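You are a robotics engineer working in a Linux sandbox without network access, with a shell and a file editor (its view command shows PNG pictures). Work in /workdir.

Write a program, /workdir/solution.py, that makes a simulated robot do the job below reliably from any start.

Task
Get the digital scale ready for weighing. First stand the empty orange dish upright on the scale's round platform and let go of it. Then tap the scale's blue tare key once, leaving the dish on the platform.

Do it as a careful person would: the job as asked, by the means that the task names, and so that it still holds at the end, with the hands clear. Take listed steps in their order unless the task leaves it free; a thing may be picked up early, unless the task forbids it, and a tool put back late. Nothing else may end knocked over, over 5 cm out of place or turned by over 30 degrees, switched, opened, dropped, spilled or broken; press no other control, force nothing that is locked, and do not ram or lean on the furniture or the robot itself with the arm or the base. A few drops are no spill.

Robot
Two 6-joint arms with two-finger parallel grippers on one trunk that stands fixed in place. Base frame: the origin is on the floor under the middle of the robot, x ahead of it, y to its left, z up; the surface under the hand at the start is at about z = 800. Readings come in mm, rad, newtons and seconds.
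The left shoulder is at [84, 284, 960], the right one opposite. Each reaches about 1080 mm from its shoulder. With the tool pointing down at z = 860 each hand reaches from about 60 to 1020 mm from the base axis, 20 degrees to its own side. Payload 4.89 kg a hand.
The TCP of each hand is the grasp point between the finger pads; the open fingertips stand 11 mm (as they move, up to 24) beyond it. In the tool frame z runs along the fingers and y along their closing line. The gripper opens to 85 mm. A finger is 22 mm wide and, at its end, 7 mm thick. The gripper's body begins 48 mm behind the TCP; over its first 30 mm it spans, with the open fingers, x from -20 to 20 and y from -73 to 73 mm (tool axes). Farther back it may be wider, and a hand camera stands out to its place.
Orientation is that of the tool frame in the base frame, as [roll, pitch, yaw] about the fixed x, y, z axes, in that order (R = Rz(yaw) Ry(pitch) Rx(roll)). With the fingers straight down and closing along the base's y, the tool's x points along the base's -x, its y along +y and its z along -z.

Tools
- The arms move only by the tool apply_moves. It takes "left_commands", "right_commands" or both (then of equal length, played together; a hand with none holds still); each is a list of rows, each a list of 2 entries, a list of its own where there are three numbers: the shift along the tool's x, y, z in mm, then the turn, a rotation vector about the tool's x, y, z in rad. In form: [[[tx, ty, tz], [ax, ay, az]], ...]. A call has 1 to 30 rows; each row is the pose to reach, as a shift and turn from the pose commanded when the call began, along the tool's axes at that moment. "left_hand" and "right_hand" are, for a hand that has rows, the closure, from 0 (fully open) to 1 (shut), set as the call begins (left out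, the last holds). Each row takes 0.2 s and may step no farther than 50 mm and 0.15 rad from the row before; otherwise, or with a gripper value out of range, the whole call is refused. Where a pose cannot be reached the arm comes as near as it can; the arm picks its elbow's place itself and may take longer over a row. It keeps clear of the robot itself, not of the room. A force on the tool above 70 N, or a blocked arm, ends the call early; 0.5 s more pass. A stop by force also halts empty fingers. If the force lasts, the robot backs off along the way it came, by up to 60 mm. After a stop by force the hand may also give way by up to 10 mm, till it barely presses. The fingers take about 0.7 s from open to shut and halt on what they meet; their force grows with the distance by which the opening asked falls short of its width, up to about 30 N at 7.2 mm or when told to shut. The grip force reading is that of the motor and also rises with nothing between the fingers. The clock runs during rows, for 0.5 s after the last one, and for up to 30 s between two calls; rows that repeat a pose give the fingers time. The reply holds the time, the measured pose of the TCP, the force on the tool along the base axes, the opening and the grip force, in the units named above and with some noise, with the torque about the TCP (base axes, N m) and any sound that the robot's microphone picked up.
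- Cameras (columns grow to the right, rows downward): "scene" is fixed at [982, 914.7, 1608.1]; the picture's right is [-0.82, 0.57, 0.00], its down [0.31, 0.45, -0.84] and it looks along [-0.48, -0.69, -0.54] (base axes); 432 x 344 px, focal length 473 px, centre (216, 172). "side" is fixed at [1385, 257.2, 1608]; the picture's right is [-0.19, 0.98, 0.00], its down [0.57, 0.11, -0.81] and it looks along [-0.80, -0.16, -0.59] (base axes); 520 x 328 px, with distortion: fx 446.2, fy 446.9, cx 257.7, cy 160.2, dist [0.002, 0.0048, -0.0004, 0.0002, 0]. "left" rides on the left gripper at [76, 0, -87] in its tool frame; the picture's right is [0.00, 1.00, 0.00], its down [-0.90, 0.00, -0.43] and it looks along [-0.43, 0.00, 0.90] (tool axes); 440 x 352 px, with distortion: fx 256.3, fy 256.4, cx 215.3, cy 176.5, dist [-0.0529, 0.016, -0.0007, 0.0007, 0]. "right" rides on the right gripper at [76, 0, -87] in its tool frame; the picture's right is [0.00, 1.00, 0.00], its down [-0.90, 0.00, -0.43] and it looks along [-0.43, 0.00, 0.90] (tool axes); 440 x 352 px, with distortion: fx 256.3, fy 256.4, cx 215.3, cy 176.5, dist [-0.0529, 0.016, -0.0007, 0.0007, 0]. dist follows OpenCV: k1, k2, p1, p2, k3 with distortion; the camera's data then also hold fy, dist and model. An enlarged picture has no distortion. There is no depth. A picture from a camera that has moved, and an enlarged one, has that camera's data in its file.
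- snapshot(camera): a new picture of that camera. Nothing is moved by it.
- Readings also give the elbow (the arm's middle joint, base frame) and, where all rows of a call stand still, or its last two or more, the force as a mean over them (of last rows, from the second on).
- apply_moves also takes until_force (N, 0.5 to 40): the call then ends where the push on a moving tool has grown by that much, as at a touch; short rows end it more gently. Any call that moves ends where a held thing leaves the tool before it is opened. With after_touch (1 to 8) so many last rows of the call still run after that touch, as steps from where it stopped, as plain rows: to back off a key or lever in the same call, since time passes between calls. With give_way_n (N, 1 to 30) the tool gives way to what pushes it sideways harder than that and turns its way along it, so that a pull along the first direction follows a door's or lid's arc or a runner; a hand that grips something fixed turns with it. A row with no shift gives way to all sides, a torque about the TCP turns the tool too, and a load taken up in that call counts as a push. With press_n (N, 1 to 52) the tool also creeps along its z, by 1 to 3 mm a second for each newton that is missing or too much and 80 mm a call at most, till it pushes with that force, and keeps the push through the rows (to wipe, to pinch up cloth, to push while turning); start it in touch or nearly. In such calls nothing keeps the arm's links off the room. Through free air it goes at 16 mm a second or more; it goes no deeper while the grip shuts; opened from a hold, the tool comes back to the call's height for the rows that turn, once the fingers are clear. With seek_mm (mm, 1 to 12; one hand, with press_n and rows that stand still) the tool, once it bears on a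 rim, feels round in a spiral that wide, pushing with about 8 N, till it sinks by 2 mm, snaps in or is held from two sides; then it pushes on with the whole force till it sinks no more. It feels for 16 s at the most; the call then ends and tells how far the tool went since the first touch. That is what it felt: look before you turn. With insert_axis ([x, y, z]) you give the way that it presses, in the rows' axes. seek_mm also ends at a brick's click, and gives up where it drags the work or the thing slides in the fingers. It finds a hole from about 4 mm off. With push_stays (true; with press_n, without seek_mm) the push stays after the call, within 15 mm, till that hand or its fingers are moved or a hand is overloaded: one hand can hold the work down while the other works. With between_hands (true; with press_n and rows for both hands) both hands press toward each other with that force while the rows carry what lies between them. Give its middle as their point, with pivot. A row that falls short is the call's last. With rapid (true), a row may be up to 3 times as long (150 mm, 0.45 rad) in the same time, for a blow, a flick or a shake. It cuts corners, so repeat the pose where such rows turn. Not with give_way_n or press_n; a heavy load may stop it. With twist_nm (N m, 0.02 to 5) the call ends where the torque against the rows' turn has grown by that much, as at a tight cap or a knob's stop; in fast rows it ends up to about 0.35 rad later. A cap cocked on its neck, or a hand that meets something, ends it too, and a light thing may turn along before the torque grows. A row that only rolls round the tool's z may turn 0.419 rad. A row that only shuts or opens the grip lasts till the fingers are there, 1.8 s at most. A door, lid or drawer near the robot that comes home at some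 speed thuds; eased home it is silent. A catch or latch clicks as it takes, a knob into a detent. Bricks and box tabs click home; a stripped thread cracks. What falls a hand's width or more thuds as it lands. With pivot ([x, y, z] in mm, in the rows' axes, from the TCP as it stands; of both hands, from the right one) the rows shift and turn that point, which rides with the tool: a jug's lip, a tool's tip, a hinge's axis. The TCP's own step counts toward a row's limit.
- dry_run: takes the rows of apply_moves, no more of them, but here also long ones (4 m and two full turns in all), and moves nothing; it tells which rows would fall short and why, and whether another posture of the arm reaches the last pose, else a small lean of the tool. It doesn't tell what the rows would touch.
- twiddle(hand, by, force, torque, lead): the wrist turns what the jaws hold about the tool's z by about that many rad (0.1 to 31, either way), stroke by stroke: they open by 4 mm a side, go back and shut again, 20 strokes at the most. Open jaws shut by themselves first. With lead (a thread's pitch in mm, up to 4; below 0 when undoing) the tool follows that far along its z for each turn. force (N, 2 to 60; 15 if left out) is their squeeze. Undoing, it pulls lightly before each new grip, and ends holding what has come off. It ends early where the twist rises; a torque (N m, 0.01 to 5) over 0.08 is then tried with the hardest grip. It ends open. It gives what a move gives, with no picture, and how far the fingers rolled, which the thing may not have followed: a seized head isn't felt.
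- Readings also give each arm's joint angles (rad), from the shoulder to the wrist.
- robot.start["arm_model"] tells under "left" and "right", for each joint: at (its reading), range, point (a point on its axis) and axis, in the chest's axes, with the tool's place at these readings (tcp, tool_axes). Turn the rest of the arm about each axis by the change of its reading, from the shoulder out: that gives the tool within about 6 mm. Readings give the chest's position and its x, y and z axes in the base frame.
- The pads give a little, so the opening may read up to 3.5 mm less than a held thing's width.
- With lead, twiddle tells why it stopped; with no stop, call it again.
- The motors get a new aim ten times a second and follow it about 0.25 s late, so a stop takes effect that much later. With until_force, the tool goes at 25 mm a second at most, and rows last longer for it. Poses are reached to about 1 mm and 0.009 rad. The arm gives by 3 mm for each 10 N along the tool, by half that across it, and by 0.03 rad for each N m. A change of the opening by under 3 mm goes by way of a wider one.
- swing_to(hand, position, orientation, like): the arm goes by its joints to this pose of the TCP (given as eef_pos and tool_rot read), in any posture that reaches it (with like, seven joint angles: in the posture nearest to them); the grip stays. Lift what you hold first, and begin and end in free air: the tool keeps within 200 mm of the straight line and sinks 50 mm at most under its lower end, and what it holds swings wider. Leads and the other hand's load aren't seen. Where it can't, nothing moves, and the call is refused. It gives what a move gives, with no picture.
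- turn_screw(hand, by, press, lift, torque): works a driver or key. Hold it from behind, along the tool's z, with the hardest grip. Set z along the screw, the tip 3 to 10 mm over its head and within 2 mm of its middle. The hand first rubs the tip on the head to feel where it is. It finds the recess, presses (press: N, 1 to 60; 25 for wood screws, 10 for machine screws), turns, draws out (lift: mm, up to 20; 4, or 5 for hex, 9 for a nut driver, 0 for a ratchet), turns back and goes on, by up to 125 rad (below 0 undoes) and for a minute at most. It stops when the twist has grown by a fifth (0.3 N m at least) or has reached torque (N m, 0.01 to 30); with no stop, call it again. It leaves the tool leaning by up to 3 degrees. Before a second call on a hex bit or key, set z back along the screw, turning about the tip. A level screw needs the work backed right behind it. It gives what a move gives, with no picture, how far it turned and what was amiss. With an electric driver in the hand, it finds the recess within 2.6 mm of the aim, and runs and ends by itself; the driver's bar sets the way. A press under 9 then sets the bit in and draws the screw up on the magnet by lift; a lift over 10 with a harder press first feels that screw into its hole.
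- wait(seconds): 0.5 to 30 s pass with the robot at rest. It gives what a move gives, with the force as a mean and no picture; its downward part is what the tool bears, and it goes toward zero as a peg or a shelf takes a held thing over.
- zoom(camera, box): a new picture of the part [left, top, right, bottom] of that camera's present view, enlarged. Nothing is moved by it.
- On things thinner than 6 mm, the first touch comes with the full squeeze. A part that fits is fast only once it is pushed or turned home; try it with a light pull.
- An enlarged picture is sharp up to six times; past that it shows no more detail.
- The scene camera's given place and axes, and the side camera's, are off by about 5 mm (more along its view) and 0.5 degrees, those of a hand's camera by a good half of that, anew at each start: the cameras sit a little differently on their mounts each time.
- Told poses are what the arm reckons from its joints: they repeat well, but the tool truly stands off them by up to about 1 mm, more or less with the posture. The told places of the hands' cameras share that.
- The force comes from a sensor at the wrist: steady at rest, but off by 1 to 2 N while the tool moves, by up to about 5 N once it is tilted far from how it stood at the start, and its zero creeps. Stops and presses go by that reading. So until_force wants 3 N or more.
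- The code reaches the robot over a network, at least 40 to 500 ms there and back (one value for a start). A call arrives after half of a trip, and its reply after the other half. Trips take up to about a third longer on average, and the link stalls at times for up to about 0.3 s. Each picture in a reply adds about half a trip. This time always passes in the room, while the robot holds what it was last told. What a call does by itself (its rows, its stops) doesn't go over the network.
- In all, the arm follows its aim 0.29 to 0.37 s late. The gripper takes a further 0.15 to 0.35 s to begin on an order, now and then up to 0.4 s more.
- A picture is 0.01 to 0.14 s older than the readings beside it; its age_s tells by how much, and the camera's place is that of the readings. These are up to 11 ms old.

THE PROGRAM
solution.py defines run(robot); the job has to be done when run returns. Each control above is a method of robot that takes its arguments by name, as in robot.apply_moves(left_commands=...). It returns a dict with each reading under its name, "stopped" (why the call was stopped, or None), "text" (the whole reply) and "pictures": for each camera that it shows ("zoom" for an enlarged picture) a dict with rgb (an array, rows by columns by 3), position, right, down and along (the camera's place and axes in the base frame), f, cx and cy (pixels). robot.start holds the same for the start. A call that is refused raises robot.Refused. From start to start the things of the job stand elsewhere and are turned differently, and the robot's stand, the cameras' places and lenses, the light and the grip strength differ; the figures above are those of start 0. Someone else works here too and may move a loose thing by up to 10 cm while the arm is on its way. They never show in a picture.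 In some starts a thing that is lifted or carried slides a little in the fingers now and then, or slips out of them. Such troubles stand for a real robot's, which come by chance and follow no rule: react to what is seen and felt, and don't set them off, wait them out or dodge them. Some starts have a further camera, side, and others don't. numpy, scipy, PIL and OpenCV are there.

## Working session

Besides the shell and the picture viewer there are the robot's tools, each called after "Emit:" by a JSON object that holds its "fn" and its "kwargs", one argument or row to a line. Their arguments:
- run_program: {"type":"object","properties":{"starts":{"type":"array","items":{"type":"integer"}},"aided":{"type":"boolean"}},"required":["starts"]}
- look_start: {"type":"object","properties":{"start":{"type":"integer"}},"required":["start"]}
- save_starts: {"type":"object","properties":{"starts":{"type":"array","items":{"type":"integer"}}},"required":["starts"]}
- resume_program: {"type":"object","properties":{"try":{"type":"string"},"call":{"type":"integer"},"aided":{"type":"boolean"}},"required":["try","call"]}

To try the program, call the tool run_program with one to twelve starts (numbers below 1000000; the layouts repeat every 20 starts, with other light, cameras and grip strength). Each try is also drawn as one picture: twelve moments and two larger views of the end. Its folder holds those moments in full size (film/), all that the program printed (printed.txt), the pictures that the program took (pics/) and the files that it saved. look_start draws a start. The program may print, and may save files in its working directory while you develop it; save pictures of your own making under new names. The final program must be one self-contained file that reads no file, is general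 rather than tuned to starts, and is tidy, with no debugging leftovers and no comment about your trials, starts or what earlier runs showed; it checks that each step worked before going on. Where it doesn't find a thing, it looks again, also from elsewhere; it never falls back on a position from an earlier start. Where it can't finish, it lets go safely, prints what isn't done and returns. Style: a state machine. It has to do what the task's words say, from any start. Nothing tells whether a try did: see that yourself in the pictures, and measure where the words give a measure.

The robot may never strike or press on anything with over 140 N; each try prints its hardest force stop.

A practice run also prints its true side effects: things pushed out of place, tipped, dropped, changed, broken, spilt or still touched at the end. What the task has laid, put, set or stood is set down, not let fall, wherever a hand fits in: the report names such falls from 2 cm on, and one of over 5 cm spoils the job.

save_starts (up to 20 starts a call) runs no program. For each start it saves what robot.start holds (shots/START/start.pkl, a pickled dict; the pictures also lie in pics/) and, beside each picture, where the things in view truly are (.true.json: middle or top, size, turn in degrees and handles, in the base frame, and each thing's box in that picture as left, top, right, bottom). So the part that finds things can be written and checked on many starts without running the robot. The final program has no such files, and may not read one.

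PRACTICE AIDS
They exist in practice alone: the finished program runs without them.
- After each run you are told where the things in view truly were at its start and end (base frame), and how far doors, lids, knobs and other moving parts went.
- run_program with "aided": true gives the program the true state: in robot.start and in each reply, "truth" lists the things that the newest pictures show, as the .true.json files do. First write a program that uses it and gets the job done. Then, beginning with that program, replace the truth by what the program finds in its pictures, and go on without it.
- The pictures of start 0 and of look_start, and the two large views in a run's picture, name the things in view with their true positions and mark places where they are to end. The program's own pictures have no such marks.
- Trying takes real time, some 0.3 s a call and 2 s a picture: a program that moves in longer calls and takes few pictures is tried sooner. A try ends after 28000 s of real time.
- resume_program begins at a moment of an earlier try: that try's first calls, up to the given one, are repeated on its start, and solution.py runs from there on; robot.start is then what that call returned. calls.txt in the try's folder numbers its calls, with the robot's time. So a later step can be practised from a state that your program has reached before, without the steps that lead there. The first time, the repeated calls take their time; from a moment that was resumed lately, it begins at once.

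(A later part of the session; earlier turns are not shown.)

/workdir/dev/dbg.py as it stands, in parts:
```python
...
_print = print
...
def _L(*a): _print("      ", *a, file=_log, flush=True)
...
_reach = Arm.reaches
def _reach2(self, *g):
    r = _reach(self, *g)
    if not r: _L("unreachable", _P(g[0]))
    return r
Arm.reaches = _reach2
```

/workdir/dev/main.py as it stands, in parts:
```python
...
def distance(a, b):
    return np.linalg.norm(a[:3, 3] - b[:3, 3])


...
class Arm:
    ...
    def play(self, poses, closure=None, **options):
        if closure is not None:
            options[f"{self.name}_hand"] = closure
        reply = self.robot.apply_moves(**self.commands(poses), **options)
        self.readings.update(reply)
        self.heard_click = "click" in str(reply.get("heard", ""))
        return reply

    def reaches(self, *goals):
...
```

Emit:
{"fn": "run_program", "kwargs": {
  "starts": [2,3,8,9,11,12,16,17,19],
  "aided": true
}}

```text
start 2: the program ran to its end; ended at 67 s after 46 calls; force stops 0; side effects: none; picture: runs/009_start2/film.png
truly, at the start (base frame, mm): plastic dish middle [379.0, 16.0, 818.0], turned -97.0 degrees; scale platform top [665.0, -57.0, 836.0], turned -90.0 degrees; tare key middle [564.0, -95.0, 826.0], slid to -0.0 (shut 0.0, open 2.0); cracker bag middle [757.0, 290.0, 861.0], turned -99.0 degrees; cracker bag middle [792.0, 170.0, 862.0], turned -81.0 degrees; spiral cracker middle [651.0, -313.0, 890.0], turned 90.0 degrees; label bowl middle [623.0, 143.0, 822.0], turned -90.0 degrees; spiral cracker middle [648.0, -321.0, 884.0], turned -81.0 degrees; spiral cracker middle [634.0, -362.0, 900.0], turned -104.0 degrees; spiral cracker middle [668.0, -316.0, 891.0], turned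 -31.0 degrees; cracker bag middle [719.0, 251.0, 821.0], turned -96.0 degrees; snack label middle [616.0, 147.0, 809.0], turned -80.0 degrees; spiral cracker middle [621.0, -347.0, 878.0], turned -118.0 degrees; label backing middle [616.0, 147.0, 809.0], turned -80.0 degrees; snack label middle [627.0, 141.0, 810.0], turned -112.0 degrees; label backing middle [615.0, 149.0, 808.0], turned -30.0 degrees
truly, at the end (base frame, mm): plastic dish middle [664.0, -57.0, 854.0], turned -92.0 degrees; scale platform top [665.0, -57.0, 836.0], turned -90.0 degrees; tare key middle [564.0, -96.0, 826.0], slid to -0.0 (shut 0.0, open 2.0); bucket lid middle [422.0, -572.0, 981.0], turned -90.0 degrees; round scale platform middle [665.0, -57.0, 831.0], turned -92.0 degrees; power key middle [564.0, -73.0, 826.0], slid to -0.0 (shut 0.0, open 2.0); digital scale middle [635.0, -56.0, 814.0], turned -92.0 degrees; tape roll middle [688.0, 45.0, 833.0], turned to 0.0 degrees (shut 0.0, open 360.0); spiral cracker middle [636.0, -179.0, 827.0], turned 5.0 degrees; spiral cracker middle [583.0, -162.0, 823.0], turned 29.0 degrees; spiral cracker middle [612.0, -161.0, 816.0], turned 10.0 degrees; tape dispenser middle [673.0, 44.0, 822.0], turned -86.0 degrees; spiral cracker middle [655.0, -176.0, 821.0], turned -70.0 degrees; spiral cracker middle [676.0, -158.0, 816.0], turned 0.0 degrees; spiral cracker middle [612.0, -186.0, 821.0], turned -20.0 degrees; spiral cracker middle [561.0, -165.0, 816.0], turned -80.0 degrees
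truly, parts that move: tare key slides from 0 (shut) to 2 (open) mm: -0 at the start, -0 to -0 on the way, -0 at the end; power key slides from 0 (shut) to 2 (open) mm: -0 at the start, -0 to -0 on the way, -0 at the end; tape roll turns from 0 (shut) to 360 (open) degrees: 0 at the start, 0 to 0 on the way, 0 at the end
Done: the dish stands 1.2 mm from the platform's middle and the tare key was tapped.

start 3: the program ran to its end; ended at 74 s after 53 calls; force stops 0; side effects: none; picture: runs/009_start3/film.png
truly, at the start (base frame, mm): plastic dish middle [328.0, 26.0, 818.0], turned -179.0 degrees; scale platform top [715.0, -107.0, 836.0], turned -90.0 degrees; tare key middle [614.0, -146.0, 826.0], slid to -0.0 (shut 0.0, open 2.0); label bowl middle [673.0, 93.0, 822.0], turned -90.0 degrees; snack label middle [666.0, 97.0, 809.0], turned -80.0 degrees; label backing middle [665.0, 99.0, 808.0], turned -30.0 degrees; label backing middle [666.0, 97.0, 809.0], turned -80.0 degrees; spiral cracker middle [684.0, -412.0, 900.0], turned -104.0 degrees; snack label middle [671.0, 85.0, 809.0], turned -65.0 degrees; label backing middle [671.0, 85.0, 808.0], turned -65.0 degrees; snack label middle [677.0, 91.0, 810.0], turned -112.0 degrees; label backing middle [677.0, 91.0, 810.0], turned -112.0 degrees; spiral cracker middle [671.0, -397.0, 878.0], turned -118.0 degrees; spiral cracker middle [703.0, -428.0, 906.0], turned -138.0 degrees; spiral cracker middle [701.0, -363.0, 890.0], turned 90.0 degrees; label backing middle [681.0, 89.0, 807.0], turned -98.0 degrees
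truly, at the end (base frame, mm): plastic dish middle [715.0, -108.0, 854.0], turned 178.0 degrees; scale platform top [715.0, -107.0, 836.0], turned -90.0 degrees; tare key middle [614.0, -146.0, 826.0], slid to -0.0 (shut 0.0, open 2.0); round scale platform middle [715.0, -107.0, 831.0], turned -92.0 degrees; bucket lid middle [472.0, -622.0, 981.0], turned -90.0 degrees; power key middle [614.0, -123.0, 826.0], slid to -0.0 (shut 0.0, open 2.0); digital scale middle [685.0, -106.0, 814.0], turned -92.0 degrees; tape roll middle [738.0, -5.0, 833.0], turned to 0.0 degrees (shut 0.0, open 360.0); spiral cracker middle [686.0, -229.0, 827.0], turned 5.0 degrees; spiral cracker middle [633.0, -212.0, 823.0], turned 29.0 degrees; spiral cracker middle [662.0, -211.0, 816.0], turned 10.0 degrees; tape dispenser middle [723.0, -6.0, 822.0], turned -86.0 degrees; spiral cracker middle [705.0, -226.0, 821.0], turned -70.0 degrees; spiral cracker middle [726.0, -208.0, 816.0], turned 0.0 degrees; spiral cracker middle [662.0, -236.0, 821.0], turned -20.0 degrees; spiral cracker middle [611.0, -215.0, 816.0], turned -80.0 degrees
truly, parts that move: tare key slides from 0 (shut) to 2 (open) mm: -0 at the start, -0 to -0 on the way, -0 at the end; power key slides from 0 (shut) to 2 (open) mm: -0 at the start, -0 to -0 on the way, -0 at the end; tape roll turns from 0 (shut) to 360 (open) degrees: 0 at the start, 0 to 0 on the way, 0 at the end
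  the dish is not where it was
Done: the dish stands 1.0 mm from the platform's middle and the tare key was tapped.

start 8: the program ran to its end; ended at 66 s after 48 calls; force stops 0; side effects: none; picture: runs/009_start8/film.png
truly, at the start (base frame, mm): plastic dish middle [301.0, 9.0, 818.0], turned -56.0 degrees; scale platform top [665.0, -107.0, 836.0], turned -90.0 degrees; tare key middle [564.0, -145.0, 826.0], slid to -0.0 (shut 0.0, open 2.0); cracker bag middle [757.0, 240.0, 861.0], turned -99.0 degrees; cracker bag middle [719.0, 201.0, 821.0], turned -96.0 degrees; cracker bag middle [792.0, 120.0, 862.0], turned -81.0 degrees; cracker bag middle [727.0, 304.0, 819.0], turned -101.0 degrees; label bowl middle [623.0, 93.0, 822.0], turned -90.0 degrees; cheese stick bag middle [552.0, 284.0, 813.0], turned 132.0 degrees; snack label middle [616.0, 97.0, 809.0], turned -80.0 degrees; label backing middle [615.0, 99.0, 808.0], turned -30.0 degrees; label backing middle [616.0, 97.0, 809.0], turned -80.0 degrees; snack label middle [627.0, 91.0, 810.0], turned -112.0 degrees; label backing middle [627.0, 91.0, 810.0], turned -112.0 degrees; label backing middle [619.0, 98.0, 806.0], turned -55.0 degrees; snack label middle [631.0, 89.0, 808.0], turned -98.0 degrees
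truly, at the end (base frame, mm): plastic dish middle [665.0, -107.0, 854.0], turned -2.0 degrees; scale platform top [665.0, -107.0, 836.0], turned -90.0 degrees; tare key middle [564.0, -145.0, 826.0], slid to -0.0 (shut 0.0, open 2.0); round scale platform middle [665.0, -107.0, 831.0], turned -92.0 degrees; bucket lid middle [422.0, -622.0, 981.0], turned -90.0 degrees; power key middle [564.0, -123.0, 826.0], slid to -0.0 (shut 0.0, open 2.0); digital scale middle [635.0, -106.0, 814.0], turned -92.0 degrees; tape roll middle [688.0, -5.0, 833.0], turned to 0.0 degrees (shut 0.0, open 360.0); spiral cracker middle [583.0, -212.0, 823.0], turned 29.0 degrees; spiral cracker middle [636.0, -229.0, 827.0], turned 5.0 degrees; spiral cracker middle [612.0, -211.0, 816.0], turned 10.0 degrees; tape dispenser middle [673.0, -6.0, 822.0], turned -86.0 degrees; spiral cracker middle [655.0, -226.0, 821.0], turned -70.0 degrees; spiral cracker middle [676.0, -208.0, 816.0], turned 0.0 degrees; spiral cracker middle [612.0, -236.0, 821.0], turned -20.0 degrees; spiral cracker middle [561.0, -215.0, 816.0], turned -80.0 degrees
truly, parts that move: tare key slides from 0 (shut) to 2 (open) mm: -0 at the start, -0 to -0 on the way, -0 at the end; power key slides from 0 (shut) to 2 (open) mm: -0 at the start, -0 to -0 on the way, -0 at the end; tape roll turns from 0 (shut) to 360 (open) degrees: 0 at the start, 0 to 0 on the way, 0 at the end
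  the dish is not squarely over the platform
Done: the dish stands 0.6 mm from the platform's middle and the tare key was tapped.

start 9: the program ran to its end; ended at 66 s after 47 calls; force stops 0; side effects: none; picture: runs/009_start9/film.png
truly, at the start (base frame, mm): plastic dish middle [399.0, 27.0, 818.0], turned -134.0 degrees; scale platform top [715.0, -107.0, 836.0], turned -90.0 degrees; tare key middle [614.0, -145.0, 826.0], slid to -0.0 (shut 0.0, open 2.0); spiral cracker middle [671.0, -397.0, 878.0], turned -118.0 degrees; spiral cracker middle [701.0, -363.0, 890.0], turned 90.0 degrees; spiral cracker middle [684.0, -412.0, 900.0], turned -104.0 degrees; spiral cracker middle [698.0, -371.0, 884.0], turned -81.0 degrees; spiral cracker middle [718.0, -366.0, 891.0], turned -31.0 degrees; spiral cracker middle [611.0, -215.0, 816.0], turned -80.0 degrees; spiral cracker middle [702.0, -401.0, 886.0], turned -38.0 degrees; spiral cracker middle [633.0, -212.0, 823.0], turned 29.0 degrees; spiral cracker middle [691.0, -384.0, 861.0], turned -154.0 degrees; spiral cracker middle [703.0, -428.0, 906.0], turned -138.0 degrees; spiral cracker middle [678.0, -425.0, 870.0], turned -113.0 degrees; spiral cracker middle [658.0, -261.0, 816.0], turned -5.0 degrees; spiral cracker middle [662.0, -235.0, 821.0], turned -20.0 degrees
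truly, at the end (base frame, mm): plastic dish middle [715.0, -107.0, 854.0], turned -92.0 degrees; scale platform top [715.0, -107.0, 836.0], turned -90.0 degrees; tare key middle [614.0, -145.0, 826.0], slid to -0.0 (shut 0.0, open 2.0); round scale platform middle [715.0, -107.0, 831.0], turned -92.0 degrees; bucket lid middle [472.0, -622.0, 981.0], turned -90.0 degrees; power key middle [614.0, -122.0, 826.0], slid to -0.0 (shut 0.0, open 2.0); digital scale middle [685.0, -106.0, 814.0], turned -92.0 degrees; tape roll middle [738.0, -5.0, 833.0], turned to 0.0 degrees (shut 0.0, open 360.0); spiral cracker middle [686.0, -229.0, 827.0], turned 5.0 degrees; spiral cracker middle [633.0, -212.0, 823.0], turned 29.0 degrees; spiral cracker middle [662.0, -211.0, 816.0], turned 10.0 degrees; tape dispenser middle [723.0, -6.0, 822.0], turned -86.0 degrees; spiral cracker middle [705.0, -226.0, 821.0], turned -70.0 degrees; spiral cracker middle [726.0, -208.0, 816.0], turned 0.0 degrees; spiral cracker middle [662.0, -235.0, 821.0], turned -20.0 degrees; spiral cracker middle [611.0, -215.0, 816.0], turned -80.0 degrees
truly, parts that move: tare key slides from 0 (shut) to 2 (open) mm: -0 at the start, -0 to -0 on the way, -0 at the end; power key slides from 0 (shut) to 2 (open) mm: -0 at the start, -0 to -0 on the way, -0 at the end; tape roll turns from 0 (shut) to 360 (open) degrees: 0 at the start, 0 to 0 on the way, 0 at the end
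Done: the dish stands 1.0 mm from the platform's middle and the tare key was tapped.

start 11: the program ran to its end; ended at 70 s after 46 calls; force stops 0; side effects: none; picture: runs/009_start11/film.png
truly, at the start (base frame, mm): plastic dish middle [405.0, 38.0, 818.0], turned -2.0 degrees; scale platform top [665.0, -7.0, 836.0], turned -90.0 degrees; tare key middle [564.0, -45.0, 826.0], slid to -0.0 (shut 0.0, open 2.0); spiral cracker middle [634.0, -312.0, 900.0], turned -104.0 degrees; spiral cracker middle [653.0, -328.0, 906.0], turned -138.0 degrees; spiral cracker middle [651.0, -263.0, 890.0], turned 90.0 degrees; spiral cracker middle [621.0, -297.0, 878.0], turned -118.0 degrees; spiral cracker middle [648.0, -271.0, 884.0], turned -81.0 degrees; spiral cracker middle [639.0, -349.0, 893.0], turned 24.0 degrees; spiral cracker middle [652.0, -301.0, 886.0], turned -38.0 degrees; spiral cracker middle [668.0, -266.0, 891.0], turned -31.0 degrees; spiral cracker middle [667.0, -322.0, 896.0], turned 92.0 degrees; spiral cracker middle [672.0, -351.0, 903.0], turned -48.0 degrees; spiral cracker middle [628.0, -325.0, 870.0], turned -113.0 degrees; spiral cracker middle [664.0, -345.0, 892.0], turned -149.0 degrees; spiral cracker middle [658.0, -349.0, 889.0], turned 51.0 degrees
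truly, at the end (base frame, mm): plastic dish middle [665.0, -7.0, 854.0], turned -2.0 degrees; scale platform top [665.0, -7.0, 836.0], turned -90.0 degrees; tare key middle [564.0, -45.0, 826.0], slid to -0.0 (shut 0.0, open 2.0); bucket lid middle [422.0, -522.0, 981.0], turned -90.0 degrees; round scale platform middle [665.0, -7.0, 831.0], turned -92.0 degrees; power key middle [564.0, -23.0, 826.0], slid to -0.0 (shut 0.0, open 2.0); digital scale middle [635.0, -6.0, 814.0], turned -92.0 degrees; tape roll middle [688.0, 95.0, 833.0], turned to 0.0 degrees (shut 0.0, open 360.0); spiral cracker middle [583.0, -112.0, 823.0], turned 29.0 degrees; spiral cracker middle [636.0, -129.0, 827.0], turned 5.0 degrees; spiral cracker middle [612.0, -111.0, 816.0], turned 10.0 degrees; tape dispenser middle [673.0, 94.0, 822.0], turned -86.0 degrees; spiral cracker middle [655.0, -126.0, 821.0], turned -70.0 degrees; spiral cracker middle [676.0, -108.0, 816.0], turned 0.0 degrees; spiral cracker middle [612.0, -136.0, 821.0], turned -20.0 degrees; spiral cracker middle [561.0, -115.0, 816.0], turned -80.0 degrees
truly, parts that move: tare key slides from 0 (shut) to 2 (open) mm: -0 at the start, -0 to -0 on the way, -0 at the end; power key slides from 0 (shut) to 2 (open) mm: -0 at the start, -0 to -0 on the way, -0 at the end; tape roll turns from 0 (shut) to 360 (open) degrees: 0 at the start, 0 to 0 on the way, 0 at the end
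Done: the dish stands 0.7 mm from the platform's middle and the tare key was tapped.

start 12: the program ran to its end; ended at 104 s after 82 calls; force stops 0; side effects: none; picture: runs/009_start12/film.png
truly, at the start (base frame, mm): plastic dish middle [344.0, 185.0, 818.0], turned -107.0 degrees; scale platform top [665.0, -57.0, 836.0], turned -90.0 degrees; tare key middle [564.0, -95.0, 826.0], slid to -0.0 (shut 0.0, open 2.0); spiral cracker middle [718.0, -327.0, 905.0], turned -84.0 degrees; spiral cracker middle [735.0, -314.0, 903.0], turned -120.0 degrees; spiral cracker middle [668.0, -316.0, 891.0], turned -31.0 degrees; spiral cracker middle [653.0, -378.0, 906.0], turned -138.0 degrees; spiral cracker middle [692.0, -338.0, 891.0], turned 124.0 degrees; spiral cracker middle [690.0, -297.0, 888.0], turned 111.0 degrees; spiral cracker middle [651.0, -313.0, 890.0], turned 90.0 degrees; spiral cracker middle [740.0, -336.0, 900.0], turned 52.0 degrees; spiral cracker middle [692.0, -330.0, 885.0], turned -37.0 degrees; spiral cracker middle [667.0, -372.0, 896.0], turned 92.0 degrees; spiral cracker middle [634.0, -362.0, 900.0], turned -104.0 degrees; spiral cracker middle [652.0, -351.0, 886.0], turned -38.0 degrees; spiral cracker middle [648.0, -321.0, 884.0], turned -81.0 degrees
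truly, at the end (base frame, mm): plastic dish middle [666.0, -57.0, 854.0], turned -91.0 degrees; scale platform top [665.0, -57.0, 836.0], turned -90.0 degrees; tare key middle [564.0, -96.0, 826.0], slid to -0.0 (shut 0.0, open 2.0); bucket lid middle [422.0, -572.0, 981.0], turned -90.0 degrees; round scale platform middle [665.0, -57.0, 831.0], turned -92.0 degrees; power key middle [564.0, -73.0, 826.0], slid to -0.0 (shut 0.0, open 2.0); digital scale middle [635.0, -56.0, 814.0], turned -92.0 degrees; tape roll middle [688.0, 45.0, 833.0], turned to 0.0 degrees (shut 0.0, open 360.0); spiral cracker middle [583.0, -162.0, 823.0], turned 29.0 degrees; spiral cracker middle [636.0, -179.0, 827.0], turned 5.0 degrees; tape dispenser middle [673.0, 44.0, 822.0], turned -86.0 degrees; spiral cracker middle [612.0, -161.0, 816.0], turned 10.0 degrees; spiral cracker middle [655.0, -176.0, 821.0], turned -70.0 degrees; spiral cracker middle [676.0, -158.0, 816.0], turned 0.0 degrees; spiral cracker middle [612.0, -186.0, 821.0], turned -20.0 degrees; spiral cracker middle [561.0, -165.0, 816.0], turned -80.0 degrees
truly, parts that move: tare key slides from 0 (shut) to 2 (open) mm: -0 at the start, -0 to -0 on the way, -0 at the end; power key slides from 0 (shut) to 2 (open) mm: -0 at the start, -0 to -0 on the way, -0 at the end; tape roll turns from 0 (shut) to 360 (open) degrees: 0 at the start, 0 to 0 on the way, 0 at the end
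  the dish is not where it was
  the dish did not get to the scale in the hand
Done: the dish stands 0.5 mm from the platform's middle and the tare key was tapped.

start 16: the program ran to its end; ended at 72 s after 53 calls; force stops 0; side effects: none; picture: runs/009_start16/film.png
truly, at the start (base frame, mm): plastic dish middle [424.0, 128.0, 818.0], turned 89.0 degrees; scale platform top [665.0, -7.0, 836.0], turned -90.0 degrees; tare key middle [564.0, -45.0, 826.0], slid to -0.0 (shut 0.0, open 2.0); spiral cracker middle [653.0, -328.0, 906.0], turned -138.0 degrees; spiral cracker middle [634.0, -312.0, 900.0], turned -104.0 degrees; spiral cracker middle [651.0, -263.0, 890.0], turned 90.0 degrees; spiral cracker middle [668.0, -266.0, 891.0], turned -31.0 degrees; spiral cracker middle [648.0, -271.0, 884.0], turned -81.0 degrees; spiral cracker middle [667.0, -322.0, 896.0], turned 92.0 degrees; spiral cracker middle [718.0, -277.0, 905.0], turned -84.0 degrees; spiral cracker middle [652.0, -301.0, 886.0], turned -38.0 degrees; spiral cracker middle [692.0, -288.0, 891.0], turned 124.0 degrees; spiral cracker middle [690.0, -247.0, 888.0], turned 111.0 degrees; spiral cracker middle [692.0, -280.0, 885.0], turned -37.0 degrees; spiral cracker middle [666.0, -301.0, 880.0], turned -81.0 degrees; spiral cracker middle [672.0, -351.0, 903.0], turned -48.0 degrees
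truly, at the end (base frame, mm): plastic dish middle [664.0, -7.0, 854.0], turned 88.0 degrees; scale platform top [665.0, -7.0, 836.0], turned -90.0 degrees; tare key middle [564.0, -46.0, 826.0], slid to -0.0 (shut 0.0, open 2.0); bucket lid middle [422.0, -522.0, 981.0], turned -90.0 degrees; round scale platform middle [665.0, -7.0, 831.0], turned -92.0 degrees; power key middle [564.0, -23.0, 826.0], slid to -0.0 (shut 0.0, open 2.0); digital scale middle [635.0, -6.0, 814.0], turned -92.0 degrees; tape roll middle [688.0, 95.0, 833.0], turned to 0.0 degrees (shut 0.0, open 360.0); spiral cracker middle [583.0, -112.0, 823.0], turned 29.0 degrees; spiral cracker middle [636.0, -129.0, 827.0], turned 5.0 degrees; spiral cracker middle [612.0, -111.0, 816.0], turned 10.0 degrees; tape dispenser middle [673.0, 94.0, 822.0], turned -86.0 degrees; spiral cracker middle [655.0, -126.0, 821.0], turned -70.0 degrees; spiral cracker middle [676.0, -108.0, 816.0], turned 0.0 degrees; spiral cracker middle [612.0, -136.0, 821.0], turned -20.0 degrees; spiral cracker middle [561.0, -115.0, 816.0], turned -80.0 degrees
truly, parts that move: tare key slides from 0 (shut) to 2 (open) mm: -0 at the start, -0 to -0 on the way, -0 at the end; power key slides from 0 (shut) to 2 (open) mm: -0 at the start, -0 to -0 on the way, -0 at the end; tape roll turns from 0 (shut) to 360 (open) degrees: 0 at the start, 0 to 0 on the way, 0 at the end
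  the dish is not where it was
Done: the dish stands 1.5 mm from the platform's middle and the tare key was tapped.

start 17: the program ran to its end; ended at 79 s after 57 calls; force stops 0; side effects: none; picture: runs/009_start17/film.png
truly, at the start (base frame, mm): plastic dish middle [290.0, 79.0, 818.0], turned -138.0 degrees; scale platform top [665.0, -107.0, 836.0], turned -90.0 degrees; tare key middle [564.0, -145.0, 826.0], slid to -0.0 (shut 0.0, open 2.0); label bowl middle [623.0, 93.0, 822.0], turned -90.0 degrees; label backing middle [615.0, 99.0, 808.0], turned -30.0 degrees; snack label middle [616.0, 97.0, 809.0], turned -80.0 degrees; label backing middle [616.0, 97.0, 809.0], turned -80.0 degrees; snack label middle [627.0, 91.0, 810.0], turned -112.0 degrees; cheese stick bag middle [552.0, 284.0, 813.0], turned 132.0 degrees; label backing middle [627.0, 91.0, 810.0], turned -112.0 degrees; snack label middle [621.0, 85.0, 809.0], turned -65.0 degrees; label backing middle [621.0, 85.0, 808.0], turned -65.0 degrees; label backing middle [631.0, 89.0, 807.0], turned -98.0 degrees; cracker bag middle [719.0, 201.0, 821.0], turned -96.0 degrees; spiral cracker middle [651.0, -363.0, 890.0], turned 90.0 degrees; cracker bag middle [757.0, 240.0, 861.0], turned -99.0 degrees
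truly, at the end (base frame, mm): plastic dish middle [665.0, -107.0, 854.0], turned -2.0 degrees; scale platform top [665.0, -107.0, 836.0], turned -90.0 degrees; tare key middle [564.0, -146.0, 826.0], slid to -0.0 (shut 0.0, open 2.0); round scale platform middle [665.0, -107.0, 831.0], turned -92.0 degrees; bucket lid middle [422.0, -622.0, 981.0], turned -90.0 degrees; power key middle [564.0, -123.0, 826.0], slid to -0.0 (shut 0.0, open 2.0); digital scale middle [635.0, -106.0, 814.0], turned -92.0 degrees; tape roll middle [688.0, -5.0, 833.0], turned to 0.0 degrees (shut 0.0, open 360.0); spiral cracker middle [583.0, -212.0, 823.0], turned 29.0 degrees; spiral cracker middle [636.0, -229.0, 827.0], turned 5.0 degrees; spiral cracker middle [612.0, -211.0, 816.0], turned 10.0 degrees; tape dispenser middle [673.0, -6.0, 822.0], turned -86.0 degrees; spiral cracker middle [655.0, -226.0, 821.0], turned -70.0 degrees; spiral cracker middle [676.0, -208.0, 816.0], turned 0.0 degrees; spiral cracker middle [612.0, -236.0, 821.0], turned -20.0 degrees; spiral cracker middle [561.0, -215.0, 816.0], turned -80.0 degrees
truly, parts that move: tare key slides from 0 (shut) to 2 (open) mm: -0 at the start, -0 to -0 on the way, -0 at the end; power key slides from 0 (shut) to 2 (open) mm: -0 at the start, -0 to -0 on the way, -0 at the end; tape roll turns from 0 (shut) to 360 (open) degrees: 0 at the start, 0 to 0 on the way, 0 at the end
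Done: the dish stands 0.8 mm from the platform's middle and the tare key was tapped.

start 19: the program ran to its end; ended at 76 s after 50 calls; force stops 0; side effects: none; picture: runs/009_start19/film.png
truly, at the start (base frame, mm): plastic dish middle [303.0, 82.0, 818.0], turned -100.0 degrees; scale platform top [665.0, -107.0, 836.0], turned -90.0 degrees; tare key middle [564.0, -145.0, 826.0], slid to -0.0 (shut 0.0, open 2.0); cracker bag middle [757.0, 240.0, 861.0], turned -99.0 degrees; label bowl middle [623.0, 93.0, 822.0], turned -90.0 degrees; cracker bag middle [719.0, 201.0, 821.0], turned -96.0 degrees; snack label middle [616.0, 97.0, 809.0], turned -80.0 degrees; cracker bag middle [792.0, 120.0, 862.0], turned -81.0 degrees; label backing middle [616.0, 97.0, 809.0], turned -80.0 degrees; label backing middle [615.0, 99.0, 808.0], turned -30.0 degrees; snack label middle [627.0, 91.0, 810.0], turned -112.0 degrees; label backing middle [627.0, 91.0, 810.0], turned -112.0 degrees; snack label middle [621.0, 85.0, 809.0], turned -65.0 degrees; snack label middle [631.0, 89.0, 808.0], turned -98.0 degrees; label backing middle [621.0, 85.0, 808.0], turned -65.0 degrees; label backing middle [631.0, 89.0, 807.0], turned -98.0 degrees
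truly, at the end (base frame, mm): plastic dish middle [665.0, -108.0, 854.0], turned -2.0 degrees; scale platform top [665.0, -107.0, 836.0], turned -90.0 degrees; tare key middle [564.0, -145.0, 826.0], slid to -0.0 (shut 0.0, open 2.0); round scale platform middle [665.0, -107.0, 831.0], turned -92.0 degrees; bucket lid middle [422.0, -622.0, 981.0], turned -90.0 degrees; power key middle [564.0, -123.0, 826.0], slid to -0.0 (shut 0.0, open 2.0); digital scale middle [635.0, -106.0, 814.0], turned -92.0 degrees; tape roll middle [688.0, -5.0, 833.0], turned to 0.0 degrees (shut 0.0, open 360.0); spiral cracker middle [583.0, -212.0, 823.0], turned 29.0 degrees; spiral cracker middle [636.0, -229.0, 827.0], turned 5.0 degrees; spiral cracker middle [612.0, -211.0, 816.0], turned 10.0 degrees; tape dispenser middle [673.0, -6.0, 822.0], turned -86.0 degrees; spiral cracker middle [655.0, -226.0, 821.0], turned -70.0 degrees; spiral cracker middle [676.0, -208.0, 816.0], turned 0.0 degrees; spiral cracker middle [612.0, -236.0, 821.0], turned -20.0 degrees; spiral cracker middle [561.0, -215.0, 816.0], turned -80.0 degrees
truly, parts that move: tare key slides from 0 (shut) to 2 (open) mm: -0 at the start, -0 to -0 on the way, -0 at the end; power key slides from 0 (shut) to 2 (open) mm: -0 at the start, -0 to -0 on the way, -0 at the end; tape roll turns from 0 (shut) to 360 (open) degrees: 0 at the start, 0 to 0 on the way, 0 at the end
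Done: the dish stands 0.2 mm from the platform's middle and the tare key was tapped.
```

```bash
cd /workdir && grep -v "refine_scale" runs/009_start12/log.txt | cut -c1-170 | sed -n '20,140p'
```

```text
       unreachable [-571.6  706.3 1070. ] yaw -139.9 tilt 0.0
       unreachable [-571.6  719.2 1070. ] yaw 139.9 tilt 0.0
       t=19.1 left 6 rows -> [564.6, -52.6, 1140.6] F[-0.5, 0.0, -0.1] w85.1 g0.1  
       t=22.1 left 11 rows -> [550.3, -0.2, 1139.4] F[0.3, -0.7, -0.4] w85.1 g0.0  
       TRUE dish [344.0, 185.0, 818.0] -107.0 0 [800.0, 836.0]
       t=25.0 left 9 rows -> [300.0, 0.7, 1139.1] F[0.5, -0.1, -0.1] w85.1 g0.0  
       TRUE dish [344.0, 185.0, 818.0] -107.0 0 [800.0, 836.0]
       t=27.4 left 7 rows -> [301.8, 185.6, 1070.2] F[0.2, 0.0, -0.3] w85.1 g0.0  
       TRUE dish [344.0, 185.0, 818.0] -107.0 0 [800.0, 836.0]
       find_dish [342.9 185.9 800. ] yaw 73.5 tilt 0.0
judge_dish
       find_scale None
choose_wall
       wall 74 cost 3.85 clutter 0.00
       wall 164 cost 2.65 clutter 0.07
       wall -106 cost 6.99 clutter 0.00
       wall -16 cost 5.42 clutter 0.00
       unreachable [244.5 215.  967.2] yaw -106.5 tilt 29.0
approach
       t=30.9 left 11 rows -> [372.3, 283.9, 887.4] F[1.8, -0.4, 0.9] w31.5 g0.0  
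       TRUE dish [293.0, 235.0, 818.0] -105.0 0 [800.0, 836.0]
       track_dish [293.3 237.4 800.1] yaw 75.5 tilt 0.0
  the dish is not where it was
recover
       t=32.9 left 5 rows -> [372.0, 284.2, 999.8] F[1.9, 0.3, 0.2] w31.5 g0.1  
seek_dish
       t=35.3 left 8 rows -> [303.2, 186.2, 1069.9] F[-0.2, 0.4, -0.2] w85.1 g0.0  
       TRUE dish [293.0, 235.0, 818.0] -105.0 0 [800.0, 836.0]
       find_dish [291.9 236.2 800. ] yaw -14.9 tilt 0.0
judge_dish
       find_scale None
choose_wall
       wall -15 cost 5.40 clutter 0.00
       wall 75 cost 3.82 clutter 0.00
       wall 165 cost 3.12 clutter 0.17
       wall -105 cost 6.97 clutter 0.00
       unreachable [192.8 262.5 967.2] yaw -104.9 tilt 29.0
approach
       t=39.0 left 11 rows -> [318.5, 335.4, 887.8] F[1.9, 0.2, 1.3] w31.5 g0.1  
       TRUE dish [293.0, 235.0, 818.0] -105.0 0 [800.0, 836.0]
       track_dish [293.2 237.7 800. ] yaw 74.9 tilt 0.3
grip
       t=42.3 left 12 rows -> [313.2, 309.5, 836.9] F[2.4, 0.6, 0.5] w31.5 g0.0  
       TRUE dish [293.0, 235.0, 818.0] -105.0 0 [800.0, 836.0]
       track_dish [293.1 237.1 799.8] yaw 75.5 tilt 0.2
       t=44.7 left 5 rows -> [313.1, 309.7, 836.8] F[1.4, -0.7, 2.9] w4.2 g24.5  
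lift
       t=46.3 left 4 rows -> [312.6, 309.5, 864.9] F[1.7, 0.6, -0.2] w4.2 g24.9  
       TRUE dish [293.0, 238.0, 846.0] -105.0 0 [828.0, 865.0]
       track_dish [293.8 240.5 827.5] yaw 75.1 tilt 0.0
       find_scale None
carry
       t=48.4 left 17 rows -> [321.8, 217.2, 865.7] F[1.0, -0.3, -0.3] w4.2 g24.3  
  the dish did not get to the scale in the hand
recover
       t=49.8 left 23 rows -> [322.0, 217.2, 864.5] F[0.7, -0.3, -0.1] w4.2 g24.1  
       t=51.9 left 5 rows -> [322.0, 217.2, 864.6] F[1.0, -0.5, -0.3] w31.9 g0.1  
       t=53.7 left 5 rows -> [313.7, 243.8, 915.7] F[0.7, -0.1, -0.5] w31.9 g0.2  
       t=55.2 left 4 rows -> [313.6, 244.0, 999.8] F[0.9, 0.0, -0.3] w31.9 g0.1  
seek_dish
       t=57.7 left 8 rows -> [254.5, 241.2, 1070.2] F[0.2, 0.4, 0.0] w85.1 g0.1  
       TRUE dish [346.0, 142.0, 818.0] -72.0 0 [800.0, 836.0]
       find_dish [345.2 144.2 800. ] yaw 18.3 tilt 0.0
judge_dish
       find_scale None
choose_wall
       wall 18 cost 4.82 clutter 0.00
       wall 108 cost 3.25 clutter 0.00
       wall -162 cost 2.39 clutter 0.00
       wall -72 cost 6.39 clutter 0.00
approach
       t=63.5 left 23 rows -> [246.7, 112.0, 887.3] F[-1.1, -2.0, -1.3] w31.5 g0.0  
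       TRUE dish [346.0, 142.0, 818.0] -72.0 0 [800.0, 836.0]
       track_dish [344.8 143.5 799.4] yaw -161.7 tilt 0.2
grip
       t=66.9 left 12 rows -> [274.0, 119.3, 836.4] F[-2.2, -1.8, -0.9] w31.5 g0.0  
       TRUE dish [346.0, 142.0, 818.0] -72.0 0 [800.0, 836.0]
       track_dish [345.5 143.7 799.6] yaw -160.9 tilt 0.2
       t=69.2 left 5 rows -> [273.9, 119.3, 836.5] F[-1.6, -1.7, 0.1] w2.7 g22.8  
lift
       t=70.8 left 4 rows -> [274.3, 119.8, 864.7] F[-1.5, -1.8, -2.0] w2.7 g22.4  
       TRUE dish [345.0, 143.0, 847.0] -72.0 0 [828.0, 866.0]
       track_dish [344.5 143.7 828. ] yaw -161.8 tilt 0.8
       find_scale None
carry
       t=74.1 left 12 rows -> [375.9, -47.8, 884.3] F[-1.2, -2.2, -2.0] w2.7 g23.1  
       TRUE dish [449.0, -51.0, 866.0] -92.0 0 [847.0, 884.0]
       track_dish [449.7 -49.2 846.4] yaw 178.0 tilt 0.4
       find_scale None
hover
       t=77.3 left 11 rows -> [591.3, -54.1, 888.6] F[-1.6, -1.5, -1.4] w2.7 g22.7  
       TRUE dish [665.0, -57.0, 869.0] -92.0 0 [850.0, 888.0]
       track_dish [664.3 -55.8 850.9] yaw 177.7 tilt 0.2
set_down
       t=80.9 left 15 rows -> [592.1, -54.8, 872.5] F[-1.2, -2.1, 0.1] w2.7 g22.6 stopped in row 14 (left hand): the force on the tool changed by as much as was asked; th
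       TRUE dish [666.0, -57.0, 854.0] -91.0 0 [836.0, 872.0]
       track_dish [665.6 -55.3 835.4] yaw 178.4 tilt 0.6
release
       t=83.3 left 5 rows -> [592.1, -54.7, 872.6] F[-1.7, -1.8, -0.8] w31.9 g0.1  
       t=85.0 left 5 rows -> [564.7, -53.4, 923.7] F[-1.1, -2.1, -1.6] w31.9 g0.0  
       t=86.6 left 4 rows -> [564.8, -54.4, 1000.0] F[-1.3, -1.7, -1.9] w31.9 g0.1  
seek_dish
       t=90.9 left 17 rows -> [625.8, -54.8, 1069.3] F[0.0, -0.2, -0.1] w84.7 g0.0  
       TRUE dish [665.0, -57.0, 854.0] -91.0 0 [836.0, 872.0]
       find_dish [665.1 -55.8 836. ] yaw -1.3 tilt 0.0
judge_dish
aim_at_key
       t=93.4 left 7 rows -> [562.8, -94.8, 912.1] F[0.1, 0.1, 0.2] w0.0 g23.1  
       TRUE dish [665.0, -57.0, 854.0] -91.0 0 [836.0, 872.0]
tap
       t=96.5 left 11 rows -> [563.1, -95.6, 860.7] F[0.1, 0.7, -0.4] w0.0 g22.2  
       t=100.3 left 14 rows -> [562.2, -95.0, 874.7] F[0.3, 0.1, -0.8] w0.0 g23.0  click
       t=102.1 left 5 rows -> [563.1, -94.4, 1000.5] F[0.2, 0.1, -0.6] w0.0 g22.9  
seek_dish
       t=103.7 left 4 rows -> [625.0, -55.3, 1069.1] F[-0.4, -0.5, -0.1] w85.1 g0.0  
       TRUE dish [666.0, -57.0, 854.0] -91.0 0 [836.0, 872.0]
       find_dish [665.  -55.8 836. ] yaw -1.6 tilt 0.0
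judge_dish
finish
Done: the dish stands 0.5 mm from the platform's middle and the tare key was tapped.
```

View /workdir/runs/009_start12/film.png

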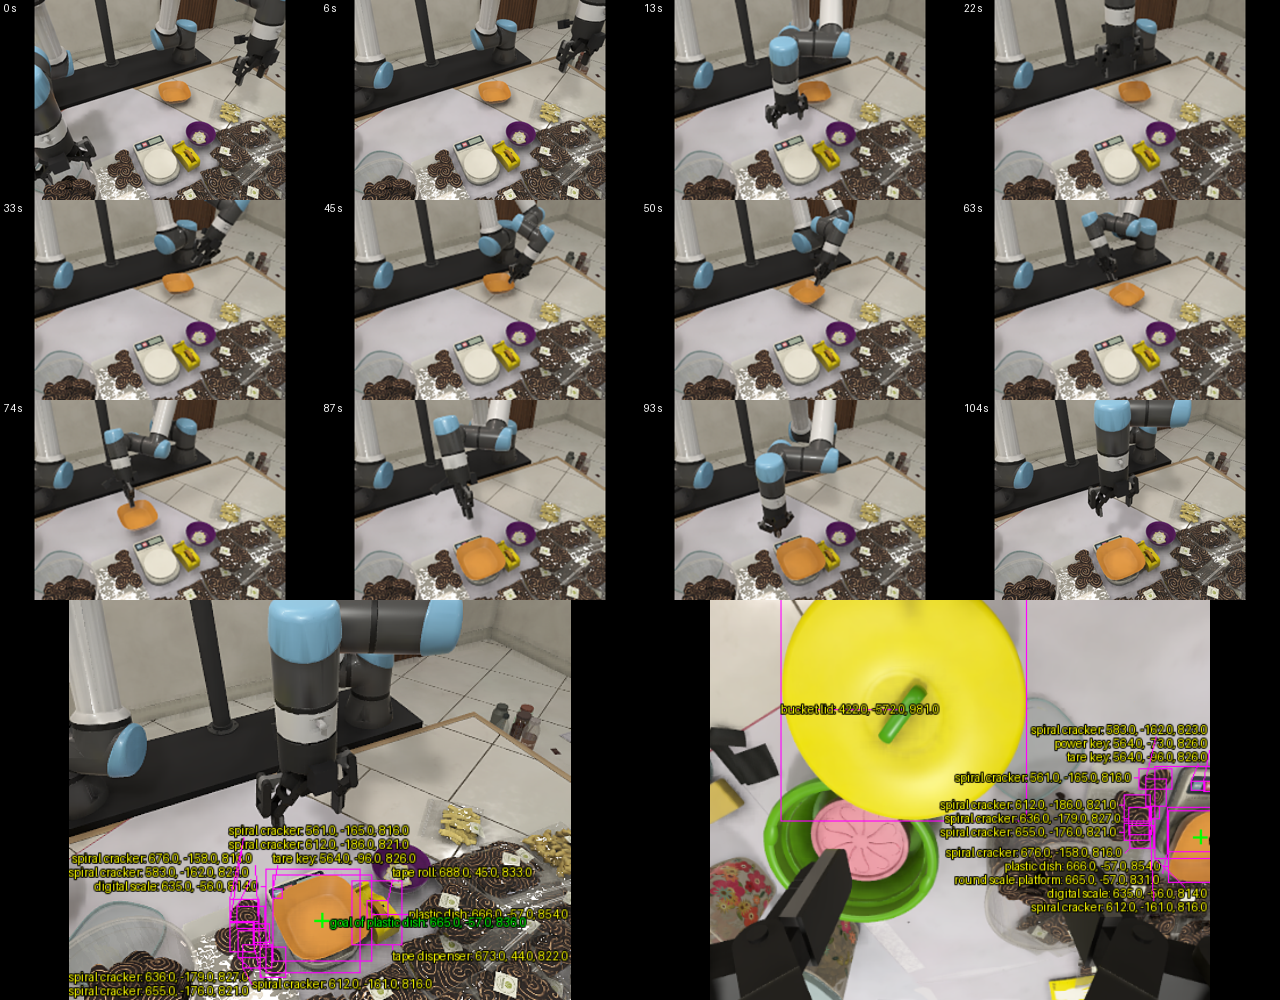

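```bash
cd /workdir && ls runs/009_start12; sed -n '36,52p' runs/009_start12/calls.txt | cut -c1-260; sed -n 1,26p runs/009_start12/log.txt | cut -c1-160
```

```text
calls.txt
film
film.png
log.txt
pics
printed.txt
solution.py
36 35.4 s snapshot
37 35.9 s dry_run
38 36.0 s dry_run
39 39.0 s apply_moves
40 39.1 s snapshot
41 42.3 s apply_moves
42 42.5 s snapshot
43 44.7 s apply_moves
44 46.3 s apply_moves
45 46.4 s snapshot
46 48.4 s apply_moves
47 49.8 s apply_moves
48 51.9 s apply_moves
49 53.7 s apply_moves
50 55.2 s apply_moves
51 55.4 s dry_run
52 57.7 s apply_moves
make_room
       t=1.3 left 3 rows -> [663.6, 270.4, 1140.3] F[-0.2, -0.5, -0.8] w85.1 g0.0  
       t=3.1 right 5 rows -> [682.3, -322.9, 1140.3] F[-0.2, 0.4, 0.0] w85.1 g0.0  
       t=5.9 right 10 rows -> [450.2, -520.0, 1199.6] F[0.0, 0.7, -0.2] w85.1 g0.1  
seek_scale
       refine_scale [671.8 -61.6 800. ] yaw 178.4 tilt 0.0
       find_scale [671.8 -61.6 800. ] yaw 178.4 tilt 0.0
measure_scale
       t=9.4 left 12 rows -> [572.3, -58.9, 1009.8] F[0.4, 0.0, -0.3] w85.1 g0.1  
       TRUE dish [344.0, 185.0, 818.0] -107.0 0 [800.0, 836.0]
       refine_scale [662.9 -55.9 800. ] yaw 178.2 tilt 0.0
       find_scale [662.9 -55.9 800. ] yaw 178.2 tilt 0.0
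       t=12.7 left 11 rows -> [563.0, -53.0, 950.2] F[0.3, 0.2, 0.1] w85.1 g0.0  
       TRUE dish [344.0, 185.0, 818.0] -107.0 0 [800.0, 836.0]
       refine_scale [665.2 -56.4 800. ] yaw 178.4 tilt 0.0
       find_scale [665.2 -56.4 800. ] yaw 178.4 tilt 0.0
       t=16.1 left 11 rows -> [564.6, -53.6, 969.9] F[0.4, 0.0, -0.2] w85.1 g0.2  
       TRUE dish [344.0, 185.0, 818.0] -107.0 0 [800.0, 836.0]
       refine_scale [667.1 -56.6 800. ] yaw 178.2 tilt 0.0
       find_scale [667.1 -56.6 800. ] yaw 178.2 tilt 0.0
       calibrate_mount [665.2 -55.3 800. ] yaw 178.3 tilt 0.0 mount [ 1.2 -0.5  1.9]
seek_dish
       unreachable [-604.   712.7 1070. ] yaw 180.0 tilt 0.0
       unreachable [-571.6  706.3 1070. ] yaw -139.9 tilt 0.0
       unreachable [-571.6  719.2 1070. ] yaw 139.9 tilt 0.0
       t=19.1 left 6 rows -> [564.6, -52.6, 1140.6] F[-0.5, 0.0, -0.1] w85.1 g0.1  
```

```bash
cd /workdir && python - <<'E'
s=open('dev/dbg.py').read()
s=s.replace("    return r\nArm.play = _play2", "    if not r['stopped'] and distance(self.pose, poses[-1]) > 4: _L('SHORT', r['text'].replace(chr(10), ' | ')[:1500]); _print('   ! short')\n    _L('   joints', r[n+'_joint angles'], 'elbow', r[n+'_elbow'])\n    return r\nArm.play = _play2")
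s=s.replace("""def _reach2(self, *g):
    r = _reach(self, *g)""","""def _reach2(self, *g):
    dr = self.robot.dry_run
    class P:
        Refused = self.robot.Refused
        @staticmethod
        def dry_run(**k):
            x = dr(**k); _L('dry:', x['text'].replace(chr(10), ' | ')[:600]); return x
    rb, self.robot = self.robot, P
    try: r = _reach(self, *g)
    finally: self.robot = rb""")
open('dev/dbg.py','w').write(s)
E
cat dev/main.py dev/dbg.py > solution.py
```

```text
(no output)
```

Emit:
{"fn": "run_program", "kwargs": {
  "starts": [12],
  "aided": true
}}

```text
start 12: the program ran to its end; ended at 139 s after 102 calls; force stops 0; side effects: none; picture: runs/010_start12/film.png
truly, at the start (base frame, mm): plastic dish middle [344.0, 185.0, 818.0], turned -107.0 degrees; scale platform top [665.0, -57.0, 836.0], turned -90.0 degrees; tare key middle [564.0, -95.0, 826.0], slid to -0.0 (shut 0.0, open 2.0); spiral cracker middle [718.0, -327.0, 905.0], turned -84.0 degrees; spiral cracker middle [735.0, -314.0, 903.0], turned -120.0 degrees; spiral cracker middle [668.0, -316.0, 891.0], turned -31.0 degrees; spiral cracker middle [653.0, -378.0, 906.0], turned -138.0 degrees; spiral cracker middle [692.0, -338.0, 891.0], turned 124.0 degrees; spiral cracker middle [690.0, -297.0, 888.0], turned 111.0 degrees; spiral cracker middle [651.0, -313.0, 890.0], turned 90.0 degrees; spiral cracker middle [740.0, -336.0, 900.0], turned 52.0 degrees; spiral cracker middle [692.0, -330.0, 885.0], turned -37.0 degrees; spiral cracker middle [667.0, -372.0, 896.0], turned 92.0 degrees; spiral cracker middle [634.0, -362.0, 900.0], turned -104.0 degrees; spiral cracker middle [652.0, -351.0, 886.0], turned -38.0 degrees; spiral cracker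 middle [648.0, -321.0, 884.0], turned -81.0 degrees
truly, at the end (base frame, mm): plastic dish middle [666.0, -57.0, 854.0], turned -92.0 degrees; scale platform top [665.0, -57.0, 836.0], turned -90.0 degrees; tare key middle [564.0, -96.0, 826.0], slid to -0.0 (shut 0.0, open 2.0); bucket lid middle [422.0, -572.0, 981.0], turned -90.0 degrees; round scale platform middle [665.0, -57.0, 831.0], turned -92.0 degrees; power key middle [564.0, -73.0, 826.0], slid to -0.0 (shut 0.0, open 2.0); digital scale middle [635.0, -56.0, 814.0], turned -92.0 degrees; tape roll middle [688.0, 45.0, 833.0], turned to 0.0 degrees (shut 0.0, open 360.0); spiral cracker middle [583.0, -162.0, 823.0], turned 29.0 degrees; spiral cracker middle [636.0, -179.0, 827.0], turned 5.0 degrees; spiral cracker middle [612.0, -161.0, 816.0], turned 10.0 degrees; tape dispenser middle [673.0, 44.0, 822.0], turned -86.0 degrees; spiral cracker middle [655.0, -176.0, 821.0], turned -70.0 degrees; spiral cracker middle [676.0, -158.0, 816.0], turned 0.0 degrees; spiral cracker middle [612.0, -186.0, 821.0], turned -20.0 degrees; spiral cracker middle [561.0, -165.0, 816.0], turned -80.0 degrees
truly, parts that move: tare key slides from 0 (shut) to 2 (open) mm: -0 at the start, -0 to -0 on the way, -0 at the end; power key slides from 0 (shut) to 2 (open) mm: -0 at the start, -0 to -0 on the way, -0 at the end; tape roll turns from 0 (shut) to 360 (open) degrees: 0 at the start, 0 to 0 on the way, 0 at the end
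   ! stopped in row 9 (left hand): the held thing left the tool; the commanded pose is now the measured one None
  the dish did not get to the scale in the hand
   ! stopped in row 10 (left hand): the held thing left the tool; the commanded pose is now the measured one None
  the dish did not get to the scale in the hand
  the dish did not come up in the hand
   ! short
Done: the dish stands 0.9 mm from the platform's middle and the tare key was tapped.
```

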